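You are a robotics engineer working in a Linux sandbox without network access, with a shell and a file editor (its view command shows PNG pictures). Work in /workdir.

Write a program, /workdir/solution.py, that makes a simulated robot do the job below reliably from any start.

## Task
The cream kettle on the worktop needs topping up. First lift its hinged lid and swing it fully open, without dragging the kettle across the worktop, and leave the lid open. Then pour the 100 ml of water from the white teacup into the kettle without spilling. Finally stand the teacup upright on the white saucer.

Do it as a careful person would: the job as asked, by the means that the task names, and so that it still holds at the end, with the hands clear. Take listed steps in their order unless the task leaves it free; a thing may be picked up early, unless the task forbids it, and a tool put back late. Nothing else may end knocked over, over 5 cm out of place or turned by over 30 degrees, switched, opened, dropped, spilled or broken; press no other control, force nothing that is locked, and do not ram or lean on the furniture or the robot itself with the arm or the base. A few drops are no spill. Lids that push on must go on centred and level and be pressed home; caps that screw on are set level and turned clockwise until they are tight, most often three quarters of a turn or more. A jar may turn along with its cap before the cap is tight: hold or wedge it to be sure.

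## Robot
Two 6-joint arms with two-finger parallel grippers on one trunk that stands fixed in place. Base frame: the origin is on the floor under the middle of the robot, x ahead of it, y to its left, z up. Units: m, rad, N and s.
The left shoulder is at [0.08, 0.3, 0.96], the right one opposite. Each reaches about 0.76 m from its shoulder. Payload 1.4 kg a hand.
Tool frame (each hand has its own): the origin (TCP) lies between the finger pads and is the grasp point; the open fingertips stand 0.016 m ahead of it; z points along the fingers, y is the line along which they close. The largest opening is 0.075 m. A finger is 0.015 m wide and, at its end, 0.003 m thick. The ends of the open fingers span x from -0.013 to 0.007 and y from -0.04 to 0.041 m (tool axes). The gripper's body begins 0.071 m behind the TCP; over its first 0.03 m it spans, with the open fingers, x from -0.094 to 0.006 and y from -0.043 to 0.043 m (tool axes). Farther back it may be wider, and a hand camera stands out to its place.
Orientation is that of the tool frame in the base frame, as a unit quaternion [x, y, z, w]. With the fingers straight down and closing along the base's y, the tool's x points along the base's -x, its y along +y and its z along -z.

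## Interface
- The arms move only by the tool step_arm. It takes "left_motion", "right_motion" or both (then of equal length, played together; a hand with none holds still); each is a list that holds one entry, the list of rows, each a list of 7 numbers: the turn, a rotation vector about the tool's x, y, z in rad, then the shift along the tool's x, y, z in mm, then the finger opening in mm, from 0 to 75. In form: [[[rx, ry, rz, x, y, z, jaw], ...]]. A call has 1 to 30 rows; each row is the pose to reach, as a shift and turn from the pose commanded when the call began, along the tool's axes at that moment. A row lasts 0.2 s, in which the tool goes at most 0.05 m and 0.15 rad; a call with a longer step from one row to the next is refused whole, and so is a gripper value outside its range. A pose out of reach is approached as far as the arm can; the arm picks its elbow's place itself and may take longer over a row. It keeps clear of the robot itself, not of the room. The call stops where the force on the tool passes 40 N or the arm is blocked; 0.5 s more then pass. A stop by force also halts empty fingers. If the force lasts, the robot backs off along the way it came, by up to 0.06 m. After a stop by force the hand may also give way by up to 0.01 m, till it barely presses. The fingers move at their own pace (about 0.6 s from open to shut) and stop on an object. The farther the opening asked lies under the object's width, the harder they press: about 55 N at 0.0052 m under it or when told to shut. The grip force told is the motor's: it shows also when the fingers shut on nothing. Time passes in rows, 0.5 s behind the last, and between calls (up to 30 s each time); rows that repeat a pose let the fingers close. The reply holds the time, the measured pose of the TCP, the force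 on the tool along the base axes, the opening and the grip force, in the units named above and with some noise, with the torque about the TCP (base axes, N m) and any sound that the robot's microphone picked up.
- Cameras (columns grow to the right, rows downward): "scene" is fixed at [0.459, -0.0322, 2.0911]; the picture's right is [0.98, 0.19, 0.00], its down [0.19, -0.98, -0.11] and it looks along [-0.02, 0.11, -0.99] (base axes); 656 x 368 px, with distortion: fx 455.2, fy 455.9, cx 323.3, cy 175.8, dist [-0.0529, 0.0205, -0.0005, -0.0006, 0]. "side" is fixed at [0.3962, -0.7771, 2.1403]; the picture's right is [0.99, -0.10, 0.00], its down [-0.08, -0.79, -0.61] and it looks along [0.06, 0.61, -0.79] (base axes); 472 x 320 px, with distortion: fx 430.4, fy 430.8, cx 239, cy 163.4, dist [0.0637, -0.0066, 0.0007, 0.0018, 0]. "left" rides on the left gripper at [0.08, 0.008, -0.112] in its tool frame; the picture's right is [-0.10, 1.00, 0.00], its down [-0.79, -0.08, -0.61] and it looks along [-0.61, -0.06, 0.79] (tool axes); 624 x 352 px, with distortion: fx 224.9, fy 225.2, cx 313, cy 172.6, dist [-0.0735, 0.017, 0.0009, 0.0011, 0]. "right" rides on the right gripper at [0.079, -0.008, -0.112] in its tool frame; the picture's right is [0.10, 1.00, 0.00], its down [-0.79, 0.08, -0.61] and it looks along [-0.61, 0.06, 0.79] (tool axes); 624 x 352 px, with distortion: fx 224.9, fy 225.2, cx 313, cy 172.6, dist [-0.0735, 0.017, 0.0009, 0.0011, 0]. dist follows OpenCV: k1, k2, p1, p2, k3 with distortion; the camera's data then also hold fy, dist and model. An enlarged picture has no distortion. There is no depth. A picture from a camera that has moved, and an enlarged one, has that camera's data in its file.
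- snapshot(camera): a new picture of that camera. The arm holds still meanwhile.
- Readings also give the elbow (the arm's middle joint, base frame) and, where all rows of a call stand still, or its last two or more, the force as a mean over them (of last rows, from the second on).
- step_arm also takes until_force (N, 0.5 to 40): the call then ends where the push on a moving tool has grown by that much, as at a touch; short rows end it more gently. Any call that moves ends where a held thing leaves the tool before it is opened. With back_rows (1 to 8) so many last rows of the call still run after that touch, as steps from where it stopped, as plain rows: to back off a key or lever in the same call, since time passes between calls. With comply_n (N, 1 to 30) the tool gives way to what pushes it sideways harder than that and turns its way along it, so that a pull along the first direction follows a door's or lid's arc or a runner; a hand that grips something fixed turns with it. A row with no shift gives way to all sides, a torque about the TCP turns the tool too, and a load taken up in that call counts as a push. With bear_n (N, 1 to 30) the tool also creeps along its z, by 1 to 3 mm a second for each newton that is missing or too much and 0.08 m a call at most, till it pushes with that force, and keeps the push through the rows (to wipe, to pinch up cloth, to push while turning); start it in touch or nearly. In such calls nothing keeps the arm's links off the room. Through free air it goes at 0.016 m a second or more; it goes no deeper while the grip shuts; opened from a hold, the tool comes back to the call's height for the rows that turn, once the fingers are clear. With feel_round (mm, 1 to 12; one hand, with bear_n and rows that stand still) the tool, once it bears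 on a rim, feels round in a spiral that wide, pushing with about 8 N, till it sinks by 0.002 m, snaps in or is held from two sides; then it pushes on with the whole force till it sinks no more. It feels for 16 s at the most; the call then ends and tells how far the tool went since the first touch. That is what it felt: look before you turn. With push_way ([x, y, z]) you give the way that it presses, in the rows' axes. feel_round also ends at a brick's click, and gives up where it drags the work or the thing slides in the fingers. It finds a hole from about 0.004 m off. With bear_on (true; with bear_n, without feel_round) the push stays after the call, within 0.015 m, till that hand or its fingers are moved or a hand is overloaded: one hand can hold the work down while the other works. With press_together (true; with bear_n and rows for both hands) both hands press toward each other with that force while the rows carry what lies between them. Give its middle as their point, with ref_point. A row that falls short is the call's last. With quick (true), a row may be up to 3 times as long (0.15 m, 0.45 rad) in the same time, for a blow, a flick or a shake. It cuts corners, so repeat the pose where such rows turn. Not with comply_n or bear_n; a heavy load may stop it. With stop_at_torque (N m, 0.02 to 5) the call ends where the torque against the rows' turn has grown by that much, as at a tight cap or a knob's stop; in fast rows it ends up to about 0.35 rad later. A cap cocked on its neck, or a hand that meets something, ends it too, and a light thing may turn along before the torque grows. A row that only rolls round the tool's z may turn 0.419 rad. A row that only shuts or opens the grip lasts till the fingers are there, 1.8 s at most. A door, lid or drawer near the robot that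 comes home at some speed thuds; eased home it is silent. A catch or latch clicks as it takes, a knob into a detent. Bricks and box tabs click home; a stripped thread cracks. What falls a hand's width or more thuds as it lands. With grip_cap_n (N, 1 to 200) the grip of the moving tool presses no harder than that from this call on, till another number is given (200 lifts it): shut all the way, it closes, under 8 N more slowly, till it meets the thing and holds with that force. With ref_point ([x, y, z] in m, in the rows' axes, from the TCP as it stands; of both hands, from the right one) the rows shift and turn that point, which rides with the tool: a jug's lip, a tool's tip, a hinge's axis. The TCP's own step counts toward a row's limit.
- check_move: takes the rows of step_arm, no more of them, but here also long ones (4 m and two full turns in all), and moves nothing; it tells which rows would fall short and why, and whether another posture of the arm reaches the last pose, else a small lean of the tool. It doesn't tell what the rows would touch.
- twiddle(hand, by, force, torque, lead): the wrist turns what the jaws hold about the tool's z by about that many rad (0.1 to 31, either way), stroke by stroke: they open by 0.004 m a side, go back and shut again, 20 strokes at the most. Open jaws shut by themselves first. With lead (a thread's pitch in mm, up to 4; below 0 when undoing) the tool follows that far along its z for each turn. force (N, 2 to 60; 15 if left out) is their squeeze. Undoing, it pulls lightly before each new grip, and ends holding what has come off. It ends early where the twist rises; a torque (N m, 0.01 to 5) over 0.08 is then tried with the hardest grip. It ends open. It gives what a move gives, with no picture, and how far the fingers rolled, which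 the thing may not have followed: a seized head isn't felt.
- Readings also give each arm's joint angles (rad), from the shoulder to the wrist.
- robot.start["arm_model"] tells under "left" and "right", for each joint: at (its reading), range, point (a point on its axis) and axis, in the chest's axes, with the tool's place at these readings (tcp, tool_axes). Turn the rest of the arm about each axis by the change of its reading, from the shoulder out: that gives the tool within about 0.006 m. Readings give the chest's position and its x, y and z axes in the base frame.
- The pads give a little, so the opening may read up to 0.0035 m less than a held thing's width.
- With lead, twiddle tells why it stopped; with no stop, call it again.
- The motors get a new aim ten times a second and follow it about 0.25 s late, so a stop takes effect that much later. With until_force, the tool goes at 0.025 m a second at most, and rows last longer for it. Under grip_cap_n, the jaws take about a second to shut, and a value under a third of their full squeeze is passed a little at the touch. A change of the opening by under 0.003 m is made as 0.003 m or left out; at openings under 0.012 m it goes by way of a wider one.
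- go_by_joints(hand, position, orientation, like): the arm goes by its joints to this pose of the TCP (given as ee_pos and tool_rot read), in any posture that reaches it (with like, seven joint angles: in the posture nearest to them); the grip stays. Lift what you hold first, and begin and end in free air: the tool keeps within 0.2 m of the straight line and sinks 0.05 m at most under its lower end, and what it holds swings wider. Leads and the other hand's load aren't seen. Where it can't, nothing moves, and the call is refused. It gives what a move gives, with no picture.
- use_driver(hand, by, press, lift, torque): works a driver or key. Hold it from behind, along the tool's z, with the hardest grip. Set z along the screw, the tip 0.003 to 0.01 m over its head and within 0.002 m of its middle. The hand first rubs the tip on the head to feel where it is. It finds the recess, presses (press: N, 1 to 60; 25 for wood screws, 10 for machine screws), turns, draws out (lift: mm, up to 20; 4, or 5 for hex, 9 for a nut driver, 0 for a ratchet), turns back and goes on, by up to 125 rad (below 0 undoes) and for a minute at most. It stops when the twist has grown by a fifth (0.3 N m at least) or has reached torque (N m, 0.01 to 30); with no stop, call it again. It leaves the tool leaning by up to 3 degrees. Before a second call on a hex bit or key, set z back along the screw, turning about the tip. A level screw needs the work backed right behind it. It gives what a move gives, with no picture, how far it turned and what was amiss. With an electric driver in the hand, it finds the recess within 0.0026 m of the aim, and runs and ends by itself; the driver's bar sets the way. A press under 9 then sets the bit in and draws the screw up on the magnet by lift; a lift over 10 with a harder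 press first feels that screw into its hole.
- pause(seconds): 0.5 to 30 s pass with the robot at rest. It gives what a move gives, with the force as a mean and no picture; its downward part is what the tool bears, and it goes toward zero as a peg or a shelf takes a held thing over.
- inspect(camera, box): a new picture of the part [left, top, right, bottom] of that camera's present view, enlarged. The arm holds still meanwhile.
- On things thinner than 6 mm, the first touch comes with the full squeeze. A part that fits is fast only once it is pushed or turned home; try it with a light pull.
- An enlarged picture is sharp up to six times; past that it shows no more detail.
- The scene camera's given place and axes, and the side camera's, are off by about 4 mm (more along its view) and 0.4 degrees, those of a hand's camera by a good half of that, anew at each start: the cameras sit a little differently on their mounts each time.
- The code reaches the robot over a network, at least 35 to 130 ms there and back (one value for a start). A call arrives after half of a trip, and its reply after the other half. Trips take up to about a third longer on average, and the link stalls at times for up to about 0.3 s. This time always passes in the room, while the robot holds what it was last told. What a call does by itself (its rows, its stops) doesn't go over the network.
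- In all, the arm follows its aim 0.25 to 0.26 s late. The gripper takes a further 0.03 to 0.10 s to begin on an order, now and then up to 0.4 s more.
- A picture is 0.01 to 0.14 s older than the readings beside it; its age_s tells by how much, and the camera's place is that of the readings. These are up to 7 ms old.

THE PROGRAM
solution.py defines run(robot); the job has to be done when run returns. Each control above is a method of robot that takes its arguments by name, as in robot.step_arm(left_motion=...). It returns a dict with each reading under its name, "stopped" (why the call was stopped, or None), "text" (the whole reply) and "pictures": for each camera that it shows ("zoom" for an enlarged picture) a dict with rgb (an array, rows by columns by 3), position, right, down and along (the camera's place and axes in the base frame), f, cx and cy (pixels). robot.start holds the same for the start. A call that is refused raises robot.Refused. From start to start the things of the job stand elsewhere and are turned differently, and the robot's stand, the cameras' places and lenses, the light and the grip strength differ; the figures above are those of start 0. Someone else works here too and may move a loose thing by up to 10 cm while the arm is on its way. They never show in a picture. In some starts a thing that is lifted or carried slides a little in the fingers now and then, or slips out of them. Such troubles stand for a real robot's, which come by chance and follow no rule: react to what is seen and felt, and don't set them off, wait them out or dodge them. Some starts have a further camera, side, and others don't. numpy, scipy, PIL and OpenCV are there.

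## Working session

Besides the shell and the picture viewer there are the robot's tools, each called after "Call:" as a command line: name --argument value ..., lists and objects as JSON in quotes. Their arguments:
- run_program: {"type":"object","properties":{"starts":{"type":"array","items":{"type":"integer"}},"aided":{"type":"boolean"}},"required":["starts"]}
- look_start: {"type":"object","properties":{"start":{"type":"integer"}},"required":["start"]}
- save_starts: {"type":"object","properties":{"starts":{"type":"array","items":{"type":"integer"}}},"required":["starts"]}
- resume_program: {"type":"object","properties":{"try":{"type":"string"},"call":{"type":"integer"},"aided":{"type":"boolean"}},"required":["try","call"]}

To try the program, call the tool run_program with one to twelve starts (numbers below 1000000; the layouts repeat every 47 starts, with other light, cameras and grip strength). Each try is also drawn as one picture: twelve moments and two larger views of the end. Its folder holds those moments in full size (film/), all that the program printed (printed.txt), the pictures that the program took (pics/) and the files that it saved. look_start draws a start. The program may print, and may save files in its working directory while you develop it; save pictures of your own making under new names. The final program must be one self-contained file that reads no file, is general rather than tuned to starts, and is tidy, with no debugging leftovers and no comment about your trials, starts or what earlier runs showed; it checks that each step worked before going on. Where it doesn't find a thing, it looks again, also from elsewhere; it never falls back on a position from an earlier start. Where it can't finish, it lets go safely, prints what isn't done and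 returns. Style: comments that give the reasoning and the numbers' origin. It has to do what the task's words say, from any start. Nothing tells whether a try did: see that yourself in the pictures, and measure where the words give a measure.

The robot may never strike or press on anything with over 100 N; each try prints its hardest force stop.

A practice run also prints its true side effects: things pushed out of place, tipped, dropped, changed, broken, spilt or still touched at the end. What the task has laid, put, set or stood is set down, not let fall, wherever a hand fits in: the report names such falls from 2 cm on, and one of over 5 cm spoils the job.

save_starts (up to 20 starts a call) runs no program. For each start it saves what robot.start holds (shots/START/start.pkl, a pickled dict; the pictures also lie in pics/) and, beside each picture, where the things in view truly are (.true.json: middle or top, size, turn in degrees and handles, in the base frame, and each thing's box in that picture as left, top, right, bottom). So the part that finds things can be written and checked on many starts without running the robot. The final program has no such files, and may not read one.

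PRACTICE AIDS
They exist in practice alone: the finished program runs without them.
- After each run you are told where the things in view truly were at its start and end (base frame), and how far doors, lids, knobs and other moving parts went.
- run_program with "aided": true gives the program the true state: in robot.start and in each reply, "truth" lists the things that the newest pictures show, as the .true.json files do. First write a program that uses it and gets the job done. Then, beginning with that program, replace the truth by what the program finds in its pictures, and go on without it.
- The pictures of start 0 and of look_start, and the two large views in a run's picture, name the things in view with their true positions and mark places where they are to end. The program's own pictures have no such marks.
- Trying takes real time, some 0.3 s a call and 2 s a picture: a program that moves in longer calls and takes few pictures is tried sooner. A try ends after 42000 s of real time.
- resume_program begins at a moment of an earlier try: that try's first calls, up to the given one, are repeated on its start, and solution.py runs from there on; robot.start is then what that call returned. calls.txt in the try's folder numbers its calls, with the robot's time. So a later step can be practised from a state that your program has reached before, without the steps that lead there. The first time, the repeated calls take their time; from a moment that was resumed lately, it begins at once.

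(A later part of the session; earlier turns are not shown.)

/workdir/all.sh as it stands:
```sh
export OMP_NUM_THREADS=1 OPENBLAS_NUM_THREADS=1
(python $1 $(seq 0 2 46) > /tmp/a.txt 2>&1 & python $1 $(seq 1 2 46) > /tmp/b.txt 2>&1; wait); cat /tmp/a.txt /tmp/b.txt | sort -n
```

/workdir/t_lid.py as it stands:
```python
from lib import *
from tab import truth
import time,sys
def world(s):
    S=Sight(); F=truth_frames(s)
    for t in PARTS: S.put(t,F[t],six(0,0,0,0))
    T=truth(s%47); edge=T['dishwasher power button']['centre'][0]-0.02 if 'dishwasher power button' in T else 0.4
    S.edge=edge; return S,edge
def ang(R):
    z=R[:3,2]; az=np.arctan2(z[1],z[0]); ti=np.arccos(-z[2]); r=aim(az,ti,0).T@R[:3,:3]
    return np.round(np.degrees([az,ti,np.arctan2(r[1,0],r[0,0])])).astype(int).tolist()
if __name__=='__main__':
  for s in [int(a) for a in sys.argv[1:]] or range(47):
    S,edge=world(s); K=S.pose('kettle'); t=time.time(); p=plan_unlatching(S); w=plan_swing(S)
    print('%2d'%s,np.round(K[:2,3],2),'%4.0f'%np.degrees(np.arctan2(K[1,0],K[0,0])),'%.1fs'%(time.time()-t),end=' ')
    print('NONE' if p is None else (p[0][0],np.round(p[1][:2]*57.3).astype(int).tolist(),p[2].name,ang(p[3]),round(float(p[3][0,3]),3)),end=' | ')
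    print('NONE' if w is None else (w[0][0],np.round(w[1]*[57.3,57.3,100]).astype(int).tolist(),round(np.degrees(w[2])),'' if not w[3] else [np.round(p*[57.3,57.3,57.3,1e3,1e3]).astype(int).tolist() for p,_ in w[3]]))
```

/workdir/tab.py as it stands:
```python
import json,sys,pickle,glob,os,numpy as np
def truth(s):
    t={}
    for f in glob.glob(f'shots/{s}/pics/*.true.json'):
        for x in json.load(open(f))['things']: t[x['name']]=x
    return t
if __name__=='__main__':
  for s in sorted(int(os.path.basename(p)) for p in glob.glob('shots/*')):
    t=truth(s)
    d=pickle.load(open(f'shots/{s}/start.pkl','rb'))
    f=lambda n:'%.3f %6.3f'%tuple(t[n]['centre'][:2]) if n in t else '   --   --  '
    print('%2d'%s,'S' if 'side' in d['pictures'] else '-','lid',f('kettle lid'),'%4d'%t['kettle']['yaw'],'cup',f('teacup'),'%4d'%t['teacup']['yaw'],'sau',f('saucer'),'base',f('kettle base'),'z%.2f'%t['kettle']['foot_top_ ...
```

```bash
cd /workdir && sed -n 90,183p src/a_geometry.py; sed -n 1,110p src/b_sight.py | grep -v '^\s*$' | head -120; cat ed.py
```

```text
CAMERA_STALK = np.array([[0.0, 0.0, -0.12], [0.087, 0.0, -0.12]])    # its ends, in the tool frame
JOINT_LOW = np.array([-2.583, -1.536, 0.035, -1.536, 0.035, -2.059])
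JOINT_HIGH = np.array([3.019, 2.059, 3.054, 1.536, 3.107, 2.059])
LEAST_ELBOW = 0.25      # a straighter elbow gains under 4 mm of reach and tracks badly
JAW_OPEN, PINCH = 0.075, 0.008      # the latter about what the jaws stand at with the cup


def forward(hand, q):
    """Tool pose, the points shoulder / elbow / first and second wrist joint, and the latter's axis."""
    q, s = np.asarray(q, float), SIDE[hand]
    swing = rot(Z, -s * q[..., 0])
    out = swing[..., 0]

    def link(length, pitch):
        return length * (np.sin(pitch)[..., None] * out + np.cos(pitch)[..., None] * Z)

    pitch = q[..., 1] + q[..., 2] + q[..., 3]
    shoulder = ARM_FOOT * [1, s, 1] + SHOULDER_OUT * out
    elbow = shoulder + link(UPPER_ARM, q[..., 1])
    wrist1 = elbow + link(FOREARM, q[..., 1] + q[..., 2] - FOREARM_BEND)
    wrist2 = wrist1 + link(WRIST_LINK, pitch)
    R = swing @ rot(Y, pitch) @ rot(X, -s * (q[..., 4] - np.pi / 2)) @ rot(Z, -s * q[..., 5])
    return (frame(R, wrist2 + R @ WRIST_TO_TCP), np.stack([shoulder, elbow, wrist1, wrist2], -2),
            link(1.0, pitch - np.pi / 2))


def solve(hand, T):
    """Joint angles for tool poses (elbow up), and how far (rad) they keep from the arm's limits."""
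    s, R = SIDE[hand], T[..., :3, :3]
    wrist = T[..., :3, 3] - R @ WRIST_TO_TCP - ARM_FOOT * [1, s, 1]
    azimuth = np.arctan2(wrist[..., 1], wrist[..., 0])
    M = rot(Z, -azimuth) @ R
    pitch = (np.arctan2(M[..., 0, 2], M[..., 2, 2]) + 0.8) % (2 * np.pi) - 0.8
    out = np.hypot(wrist[..., 0], wrist[..., 1]) - SHOULDER_OUT - WRIST_LINK * np.sin(pitch)
    up = wrist[..., 2] - WRIST_LINK * np.cos(pitch)
    cosine = (out ** 2 + up ** 2 - UPPER_ARM ** 2 - FOREARM ** 2) / (2 * UPPER_ARM * FOREARM)
    bend = np.arccos(np.clip(cosine, -1, 1))
    lift = np.arctan2(out, up) - np.arctan2(FOREARM * np.sin(bend), UPPER_ARM + FOREARM * np.cos(bend))
    elbow = bend + FOREARM_BEND
    q = np.stack([-s * azimuth, lift, elbow, pitch - lift - elbow,
                  np.pi / 2 + s * np.arcsin(np.clip(M[..., 1, 2], -1, 1)),
                  -s * np.arctan2(M[..., 1, 0], M[..., 1, 1])], -1)
    room = np.minimum(q - JOINT_LOW, JOINT_HIGH - q).min(-1)
    return q, np.minimum(room, bend - LEAST_ELBOW - np.maximum(cosine - 1, 0))


# ---------------------------------------------------------------------------- the things
# Sizes were measured in enlarged pictures, to about 1 mm. Each thing's own frame stands on its
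# axis at its foot, with x toward its handle.

WORKTOP = 0.91
KETTLE_FOOT_R, KETTLE_FOOT, KETTLE_TOP_R, KETTLE_TOP = 0.078, 0.0134, 0.059, 0.196
KETTLE_HANDLE = np.array([[0.063, 0, 0.177], [0.096, 0, 0.180], [0.113, 0, 0.173], [0.121, 0, 0.159],
                          [0.127, 0, 0.072], [0.1235, 0, 0.0575], [0.112, 0, 0.046], [0.081, 0, 0.036]])
KETTLE_HANDLE_R = 0.0113
SPOUT_TIP = np.array([-0.082, 0.0, 0.197])
SWITCH_YAW = deg(-60)
SWITCH = 0.1125 * heading(SWITCH_YAW) + 0.021 * Z
HINGE = np.array([0.058, 0.0, 0.199])
LID_R, LID_FRONT = 0.059, -0.042        # the lid is round, but cut straight at the spout
LID_PROFILE = [(0.058, 0.1965), (LID_R, 0.201), (0.052, 0.2027), (0.04, 0.2047), (0.022, 0.2063), (0.0, 0.207)]
PLUG_R, PLUG_ENDS, LID_UNDERSIDE = 0.052, (-0.039, 0.045), 0.194     # what sits in the kettle's mouth
LID_OPEN = deg(82)
KNOB, KNOB_R, KNOB_HALF = np.array([-0.015, 0.0, 0.221]), 0.0117, 0.0043
CUP_R, CUP_TOP, CUP_WALL = 0.0427, 0.062, 0.003
CUP_PROFILE = [(0.022, 0.0), (0.0277, 0.010), (0.0344, 0.019), (0.0392, 0.029), (0.0412, 0.043), (CUP_R, CUP_TOP)]
CUP_HANDLE = np.array([[0.044, 0, 0.053], [0.055, 0, 0.055], [0.064, 0, 0.046], [0.063, 0, 0.034],
                       [0.054, 0, 0.026], [0.035, 0, 0.018]])
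CUP_HANDLE_R, CUP_HANDLE_HALF_WIDTH = 0.0035, 0.0056
SAUCER_R, SAUCER_TOP, WELL_R, WELL_FLOOR = 0.0747, 0.0185, 0.032, 0.009


def standing(x, y, yaw=0.0):
    return frame(rot(Z, yaw), [x, y, WORKTOP])


def lid_swing(angle):
    """Pose of the lid in the kettle's frame (identity when shut)."""
    return shift(HINGE) @ frame(rot(Y, angle)) @ shift(-HINGE)


def turned(profile, n=48, centre=(0.0, 0.0, 0.0)):
    """Points of a solid of revolution with these (radius, height) pairs."""
    ring = heading(np.arange(n) * 2 * np.pi / n)
    return np.concatenate([r * ring + z * Z for r, z in profile]) + centre


def rod(a, b, radii):
    ball = turned([(np.cos(e), np.sin(e)) for e in deg([-90, -60, -30, 0, 30, 60, 90])], 12) * radii
    return np.concatenate([a + ball, b + ball])


def block(xs, ys, zs):
    return np.stack(grid(xs, ys, zs), -1)
# ---------------------------------------------------------------------------- seeing
# A thing is drawn as convex parts: (frame it rides on, tone, points). Its outline in a picture is
# where the tone changes, and a fit moves that outline onto the picture's edges. PLAIN parts (the
# shiny spout and inside) and HIDDEN ones (the robot) only cover what lies behind them.
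DARK, CREAM, WHITE, PLAIN, HIDDEN = 1, 2, 3, 4, 5
def model_parts():
    """For each thing its round parts, the same with those that tell how it is turned, and what the
    open lid lays bare."""
    round_dome, dome = turned(LID_PROFILE), turned(LID_PROFILE)
    cut = dome[:, 0] < LID_FRONT
    dome[cut, 2] = np.minimum(dome[cut, 2], 0.2005)
    dome[cut, 0] = LID_FRONT
    head = turned([(0.009, -KNOB_HALF), (KNOB_R, -0.002), (KNOB_R, 0.002), (0.009, KNOB_HALF)], 24, KNOB)
    stem = turned([(0.005, -0.014), (0.005, -KNOB_HALF)], 12, KNOB)
    paddle = block((-0.0127, 0.0127), (-0.0127, 0.0127), (-0.002, 0.002)) @ rot(Z, -SWITCH_YAW) + SWITCH
    spout = np.array([SPOUT_TIP, [LID_FRONT, 0.04, KETTLE_TOP], [LID_FRONT, -0.04, KETTLE_TOP], [-0.06, 0, 0.17]])
    # Many rings, so that the body keeps its shape where only some of it is ahead of a camera.
    heights = np.linspace(KETTLE_FOOT, KETTLE_TOP, 12)
    radii = np.interp(heights, [KETTLE_FOOT, 0.03, 0.11, KETTLE_TOP], [0.0776, 0.0771, 0.0687, KETTLE_TOP_R])
    body = turned(zip(radii, heights))
    foot = turned([(KETTLE_FOOT_R - 0.0004, 0.0), (KETTLE_FOOT_R, KETTLE_FOOT)])
    saucer = turned([(0.04, 0.0), (SAUCER_R, SAUCER_TOP - 0.0015), (SAUCER_R, SAUCER_TOP - 0.0005)], 64)
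    cup_bar = [CUP_HANDLE_R, CUP_HANDLE_HALF_WIDTH, CUP_HANDLE_R]
    round_parts = {"kettle": [("kettle", DARK, foot), ("kettle", CREAM, body), ("lid", DARK, round_dome)],
                   "cup": [("cup", WHITE, turned(CUP_PROFILE))],
                   "saucer": [("saucer", WHITE, saucer)]}
    plug = turned([(PLUG_R, LID_UNDERSIDE), (PLUG_R, HINGE[2])])
    plug[:, 0] = np.clip(plug[:, 0], *PLUG_ENDS)
    bare = [("kettle", PLAIN, turned([(KETTLE_TOP_R, KETTLE_TOP + 0.0005)])), ("lid", DARK, plug)]
    kettle = round_parts["kettle"][:2] + [("kettle", PLAIN, spout), ("kettle", DARK, paddle)]
    kettle += [("kettle", DARK, rod(a, b, KETTLE_HANDLE_R)) for a, b in zip(KETTLE_HANDLE, KETTLE_HANDLE[1:])]
    kettle += [("lid", DARK, part) for part in (dome, head, stem)]
    cup = round_parts["cup"] + [("handle", WHITE, rod(a, b, cup_bar)) for a, b in zip(CUP_HANDLE, CUP_HANDLE[1:])]
    return round_parts, dict(round_parts, kettle=kettle, cup=cup), bare
ROUND_PARTS, PARTS, BARE_PARTS = model_parts()
FITTING = {"kettle": "lid", "cup": "handle"}       # parts that ride on frames of their own
def gripper_parts(jaw):
    """The gripper's convex parts in its tool frame, as measured in pictures."""
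    parts = [block((-0.094, 0.006), (-0.043, 0.043), (-0.085, -0.062)),
             rod(np.array([-0.044, 0, -0.1]), np.array([-0.044, 0, -0.17]), 0.03)]
    for s in (1, -1):
        finger = np.concatenate([block((-0.009, 0.007), (0.0, 0.003), (0.017,)),
                                 block((-0.094, 0.007), (0.0, 0.026), (-0.05, -0.066))])
        parts.append((finger + [0, jaw / 2, 0]) * [1, s, 1])
    return parts
class Picture:
    """One picture with its camera's data and the readings of that moment."""
    def __init__(self, camera, data, joints, jaws):
        self.camera, self.joints, self.jaws = camera, joints, jaws
        self.pose = frame(np.array([data["right"], data["down"], data["along"]]).T, data["position"])
        self.focal = np.array([data["f"], data.get("fy", data["f"])])
        self.centre = np.array([data["cx"], data["cy"]])
        self.dist = np.asarray(data.get("dist", np.zeros(5)), float)
        self.lab = cv2.cvtColor(np.asarray(data["rgb"], np.float32) / 255, cv2.COLOR_RGB2Lab)
        self.size = np.array(self.lab.shape[1::-1])
        # Worktop and walls fill most of any view, and the dark parts have under half their lightness.
        light = cv2.GaussianBlur(self.lab[..., 0], (0, 0), 0.8)
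        self.paleness = np.clip((light / np.percentile(light, 80) - 0.5) / 0.2, 0, 1)[..., None]
        self.slopes = {}
    def pixels(self, pose, points):
        """Where points appear with the camera at pose (OpenCV's lens model), and their depth."""
        local = (points - pose[:3, 3]) @ pose[:3, :3]
        xy = local[..., :2] / np.maximum(local[..., 2:], 0.01)
        x, y = xy[..., 0], xy[..., 1]
        k1, k2, p1, p2, k3 = self.dist
        r2 = np.minimum(x * x + y * y, 4.0)     # the polynomial holds only within the field of view
        gain = 1 + r2 * (k1 + r2 * (k2 + r2 * k3))
        bent = np.stack([x * gain + 2 * p1 * x * y + p2 * (r2 + 2 * x * x),
                         y * gain + 2 * p2 * x * y + p1 * (r2 + 2 * y * y)], -1)
        return bent * self.focal + self.centre, local[..., 2]
    def inside(self, uv, border=3):
        return ((uv >= border) & (uv <= self.size - 1 - border)).all(-1)
    def at(self, image, uv):
        """An image's values at uv, interpolated."""
        flat = uv.reshape(-1, 2).astype(np.float32)
        count = len(flat)
        flat = np.resize(flat, (count // 1024 + 1, 1024, 2))    # remap takes maps of limited width
        values = cv2.remap(image, flat, None, cv2.INTER_LINEAR, borderMode=cv2.BORDER_REPLICATE)
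        return values.reshape(-1, image.shape[2])[:count].reshape(uv.shape[:-1] + image.shape[2:])
    def slope(self, blur):
        """Gradients of lightness and of yellowness, in units of the picture's own grain."""
        if blur not in self.slopes:
            layers = []
            for channel, least in ((0, 0.12), (2, 0.1)):
                smooth = cv2.GaussianBlur(self.lab[..., channel], (0, 0), blur)
                pair = np.stack(np.gradient(smooth)[::-1], -1)
                layers.append(pair / max(2 * np.percentile(np.abs(pair), 40), least / blur))
            self.slopes[blur] = np.concatenate(layers, -1).astype(np.float32)
        return self.slopes[blur]
    def edge(self, uv, normal, tone, blur):
        """Strength of the edge that a part of this tone would make at uv, less what runs across it."""
        g = self.at(self.slope(blur), uv)
        light = g[..., 0] * normal[..., 0] + g[..., 1] * normal[..., 1]
def sub(path,*pairs):
    s=open(path).read()
    for a,b in pairs:
        assert s.count(a)==1,(path,a,s.count(a))
        s=s.replace(a,b)
    open(path,'w').write(s)
```

```bash
cd /workdir && cp -r src src_055 && (time sh all.sh t_lid.py) 2>&1 | cut -c1-150
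```

```text
 0 [0.6  0.14]  -71 1.6s ('r', [98, 87], 'spout', [53, 83, 0], -0.073) | ('l', [98, 87, 0], 82, '')
 1 [0.59 0.01]   11 1.4s ('l', [278, 80], 'spout', [15, 83, 0], -0.078) | ('r', [8, 87, 60], 30, [[-68, 92, 80, 80, 25]])
 2 [ 0.47 -0.16]  169 2.5s ('l', [105, 80], 'spout', [-105, 65, 70], -0.065) | ('l', [113, 80, 0], 82, '')
 3 [0.64 0.04]   57 0.6s ('l', [270, 80], 'spout', [-8, 83, 0], -0.078) | ('l', [248, 80, 0], 82, '')
 4 [0.68 0.04]  -87 0.9s ('r', [105, 93], 'spout', [60, 83, 0], -0.072) | ('r', [113, 87, 0], 82, '')
 5 [ 0.65 -0.02] -127 1.3s ('r', [128, 87], 'spout', [90, 83, -70], -0.068) | ('l', [98, 80, 0], 82, '')
 6 [ 0.72 -0.04]  159 0.3s ('r', [240, 93], 'handle', [180, 75, 0], 0.089) | ('r', [233, 93, -15], 82, '')
 7 [0.64 0.08] -155 1.2s ('l', [98, 80], 'handle', [180, 75, 0], 0.089) | ('l', [105, 80, 0], 82, '')
 8 [ 0.64 -0.11]  -76 1.0s ('r', [90, 80], 'spout', [15, 83, 0], -0.078) | ('r', [83, 80, 0], 82, '')
 9 [0.62 0.  ]   45 0.7s ('l', [270, 80], 'spout', [-8, 83, 0], -0.078) | ('l', [255, 80, 0], 82, '')
10 [ 0.56 -0.08]  147 2.1s ('r', [270, 80], 'handle', [180, 75, 0], 0.089) | ('r', [263, 80, 0], 82, '')
11 [0.55 0.03]  -29 1.4s ('r', [90, 80], 'spout', [15, 75, 0], -0.077) | ('r', [98, 80, 0], 82, '')
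12 [ 0.67 -0.04]  176 0.8s ('r', [240, 93], 'handle', [180, 75, 0], 0.089) | ('r', [233, 87, -30], 82, '')
13 [0.55 0.14]  127 1.2s ('l', [255, 80], 'spout', [-60, 83, 0], -0.072) | ('l', [255, 80, 0], 82, '')
14 [0.66 0.08]  134 1.0s ('r', [263, 93], 'handle', [180, 75, 0], 0.089) | ('l', [218, 80, -45], 82, '')
15 [0.57 0.01] -169 2.2s ('l', [98, 80], 'handle', [180, 75, 0], 0.089) | ('l', [113, 80, 0], 82, '')
16 [ 0.61 -0.03] -159 1.4s ('l', [105, 80], 'handle', [180, 75, 0], 0.089) | ('l', [105, 80, 0], 82, '')
17 [0.61 0.03]   45 0.7s ('l', [270, 80], 'spout', [-15, 75, 0], -0.077) | ('l', [255, 80, 0], 82, '')
18 [0.65 0.07]  153 1.1s ('r', [255, 93], 'handle', [180, 75, 0], 0.089) | ('r', [240, 87, 0], 82, '')
19 [ 0.74 -0.15]  160 0.3s ('r', [233, 93], 'handle', [180, 97, 0], 0.096) | ('r', [210, 87, -45], 82, '')
20 [0.67 0.06]   98 0.5s ('l', [255, 80], 'spout', [-53, 83, 0], -0.073) | ('l', [248, 80, 0], 82, '')
21 [0.73 0.09]  113 0.3s ('l', [240, 93], 'spout', [-83, 102, 0], -0.068) | ('l', [233, 87, 0], 82, '')
22 [0.6  0.02]  129 1.3s ('l', [240, 80], 'spout', [-67, 83, 0], -0.07) | ('r', [248, 80, 0], 82, '')
23 [ 0.68 -0.01]   80 0.4s ('l', [263, 87], 'spout', [-38, 83, 0], -0.076) | ('l', [255, 87, 0], 82, '')
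24 [ 0.6  -0.06]  117 1.4s ('l', [248, 87], 'spout', [-53, 83, 0], -0.073) | ('r', [293, 80, 0], 82, '')
25 [ 0.58 -0.06] -164 1.8s ('l', [98, 80], 'handle', [180, 75, 0], 0.089) | ('l', [113, 80, 0], 82, '')
26 [0.55 0.03]   21 0.9s ('l', [270, 80], 'spout', [-8, 83, 0], -0.078) | ('l', [263, 87, 0], 82, '')
27 [ 0.63 -0.01]   29 0.9s ('l', [278, 80], 'spout', [15, 83, 0], -0.078) | ('l', [270, 87, 15], 40, [[38, 92, -80, 80, 0]])
28 [ 0.59 -0.01]   -3 1.4s ('r', [75, 87], 'spout', [-75, 83, 35], -0.07) | ('r', [8, 87, 60], 30, [[-68, 92, 80, 80, 25]])
29 [0.67 0.07]   15 1.4s ('l', [285, 87], 'spout', [-22, 83, 35], -0.078) | ('l', [338, 87, 60], 23, [[38, 104, -80, 80, -25]])
30 [0.61 0.04] -131 1.7s ('r', [128, 87], 'spout', [75, 83, 0], -0.069) | ('l', [113, 80, 0], 82, '')
31 [0.65 0.11] -180 0.8s ('l', [113, 87], 'handle', [-173, 75, 27], 0.089) | ('l', [128, 80, -30], 82, '')
32 [0.66 0.05] -180 0.8s ('l', [120, 87], 'handle', [180, 75, 0], 0.089) | ('l', [143, 80, -45], 82, '')
33 [0.54 0.  ]  -21 0.9s ('r', [90, 80], 'spout', [-15, 83, 0], -0.078) | ('r', [98, 87, 0], 82, '')
34 [0.68 0.05]   27 7.2s ('l', [285, 87], 'spout', [-22, 83, 35], -0.078) | ('l', [300, 93, 15], 23, [[23, 80, -80, 80, -25], [-83, 92, 80, 80, 25]])
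35 [ 0.59 -0.08] -176 1.8s ('r', [248, 80], 'handle', [180, 75, 0], 0.089) | ('r', [240, 80, -30], 82, '')
36 [0.64 0.04]  -59 1.4s ('r', [90, 80], 'spout', [-8, 83, 0], -0.078) | ('r', [90, 87, 0], 82, '')
37 [ 0.7 -0.1] -171 0.4s ('r', [225, 93], 'handle', [158, 75, -58], 0.089) | ('r', [203, 87, -60], 82, '')
38 [ 0.52 -0.12] -171 2.2s ('l', [98, 80], 'handle', [180, 75, 0], 0.089) | ('l', [105, 80, 0], 82, '')
39 [0.71 0.07] -123 0.4s ('l', [90, 87], 'handle', [172, 75, -27], 0.089) | ('l', [90, 87, 0], 82, '')
40 [0.7  0.02] -165 0.4s ('l', [120, 93], 'handle', [180, 75, 0], 0.089) | ('l', [135, 93, -30], 82, '')
41 [0.57 0.05]   -2 1.6s ('r', [83, 87], 'spout', [-22, 83, 0], -0.078) | ('l', [338, 87, 15], 30, [[60, 80, -80, 80, 0]])
42 [ 0.62 -0.03]   45 0.7s ('l', [270, 80], 'spout', [-15, 75, 0], -0.077) | ('l', [263, 87, 0], 82, '')
43 [0.59 0.01]  120 1.3s ('l', [248, 80], 'spout', [-53, 83, 0], -0.073) | ('r', [240, 80, 0], 82, '')
44 [ 0.65 -0.01] -134 1.1s ('l', [98, 80], 'handle', [180, 75, 0], 0.089) | ('l', [105, 80, 0], 82, '')
45 [0.66 0.02] -100 1.1s ('r', [105, 87], 'spout', [53, 83, 0], -0.073) | ('l', [105, 87, 0], 82, '')
46 [0.67 0.04]   53 0.4s ('l', [270, 80], 'spout', [-8, 83, 0], -0.078) | ('l', [255, 87, 0], 82, '')

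real	0m34.780s
user	0m57.675s
sys	0m0.786s
```

```bash
cd /workdir && ls -d */ | tr '\n' ' '; ls runs 2>/dev/null | tail -8; grep -n "def loosen" -A12 src/b_sight.py; grep -n "def reset" -A10 src/b_sight.py; cat tr.sh; find . -path '*059*' -name printed.txt | xargs cat | cut -c1-200
```

```text
__pycache__/ dev/ pics/ runs/ shots/ src/ src_055/ start0/ 055_start37
055_start40
055_start43
055_start9
056_start21
057_start21
058_start21
059_start21
242:    def loosen(self, key, spread):
243-        """Allow for a change: spread is one for each number, or rows of changes that go together."""
244-        changes = np.diag(spread) if np.ndim(spread) == 1 else spread
245-        self.cov[np.ix_(self.slot[key], self.slot[key])] += changes.T @ changes
246-
247-    def put(self, thing, pose, spread, holder=None):
248-        self.base[thing] = pose
249-        self.reset(thing, np.maximum(spread, 1e-4))
250-        if thing == "cup":
251-            self.holder = holder
252-
253-    def spread(self, key):
254-        return np.sqrt(self.cov.diagonal()[self.slot[key]])
237:    def reset(self, key, spread, value=0.0):
238-        i = self.slot[key]
239-        self.cov[i, :] = self.cov[:, i] = 0.0
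240-        self.cov[i, i], self.mean[i] = np.square(spread), value
241-
242-    def loosen(self, key, spread):
243-        """Allow for a change: spread is one for each number, or rows of changes that go together."""
244-        changes = np.diag(spread) if np.ndim(spread) == 1 else spread
245-        self.cov[np.ix_(self.slot[key], self.slot[key])] += changes.T @ changes
246-
247-    def put(self, thing, pose, spread, holder=None):
#!/bin/sh
# usage: tr.sh run_dir [from] [to]
grep -v 'joints allow' runs/$1/trace.txt | sed -e 's/np\.float64//g; s/np\.int64//g; s/array//g; s/np\.True_/T/g; s/np\.False_/F/g' | awk -v a=${2:-0} -v b=${3:-99999} '$1>=a && $1<=b' | cut -c1-190
[-0.492 -0.852  0.178] y in kettle [ 0.865 -0.502 -0.009]
2 pitch -2.1 roll -0.2 Tq [0.06 0.14 0.03]  l d[-1 -1  1] F[-4 -2  3] r d[-1  0  0] F[0 5 4] w22 lid -0.0 piv [0.711, 0.141, 1.109] tilt 0 yaw 114.0
4 pitch -4.3 roll -0.3 Tq [ 0.02  0.12 -0.01]  l d[-1 -2 -1] F[-5 -5  3] r d[-1  0  0] F[1 6 3] w22 lid -0.0 piv [0.711, 0.141, 1.109] tilt 0 yaw 114.0
6 pitch -5.3 roll -0.2 Tq [-0.41  1.79  0.06]  l d[ 0 -2  0] F[-10  -8   6] r d[0 0 0] F[0 7 3] w22 lid 0.1 piv [0.711, 0.142, 1.109] tilt 0 yaw 114.0
8 pitch -6.2 roll 0.3 Tq [-0.45  2.49  0.03]  l d[ 1 -2  0] F[-8 -5  8] r d[0 0 1] F[1 2 5] w22 lid 0.1 piv [0.709, 0.142, 1.109] tilt 1 yaw 114.0
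10 pitch -7.6 roll 1.4 Tq [-0.48  2.75  0.18]  l d[ 4 -1  1] F[-4  0  9] r d[1 0 2] F[0 1 5] w22 lid 0.1 piv [0.707, 0.144, 1.109] tilt 1 yaw 114.0
12 pitch -9.2 roll 2.4 Tq [-0.45  2.64  0.33]  l d[4 0 3] F[-3  0  9] r d[1 0 3] F[0 0 3] w22 lid 0.1 piv [0.707, 0.145, 1.11] tilt 2 yaw 114.0
5 3 pitch -13.8 roll -6.6 Tq [-0.05  1.55 -0.55]  l d[ 3  0 18] F[4 4 3] r d[-1  0  1] F[-1 -2  4] w22 lid 12.3 piv [0.711, 0.14, 1.111] tilt 1 yaw 114.0
```

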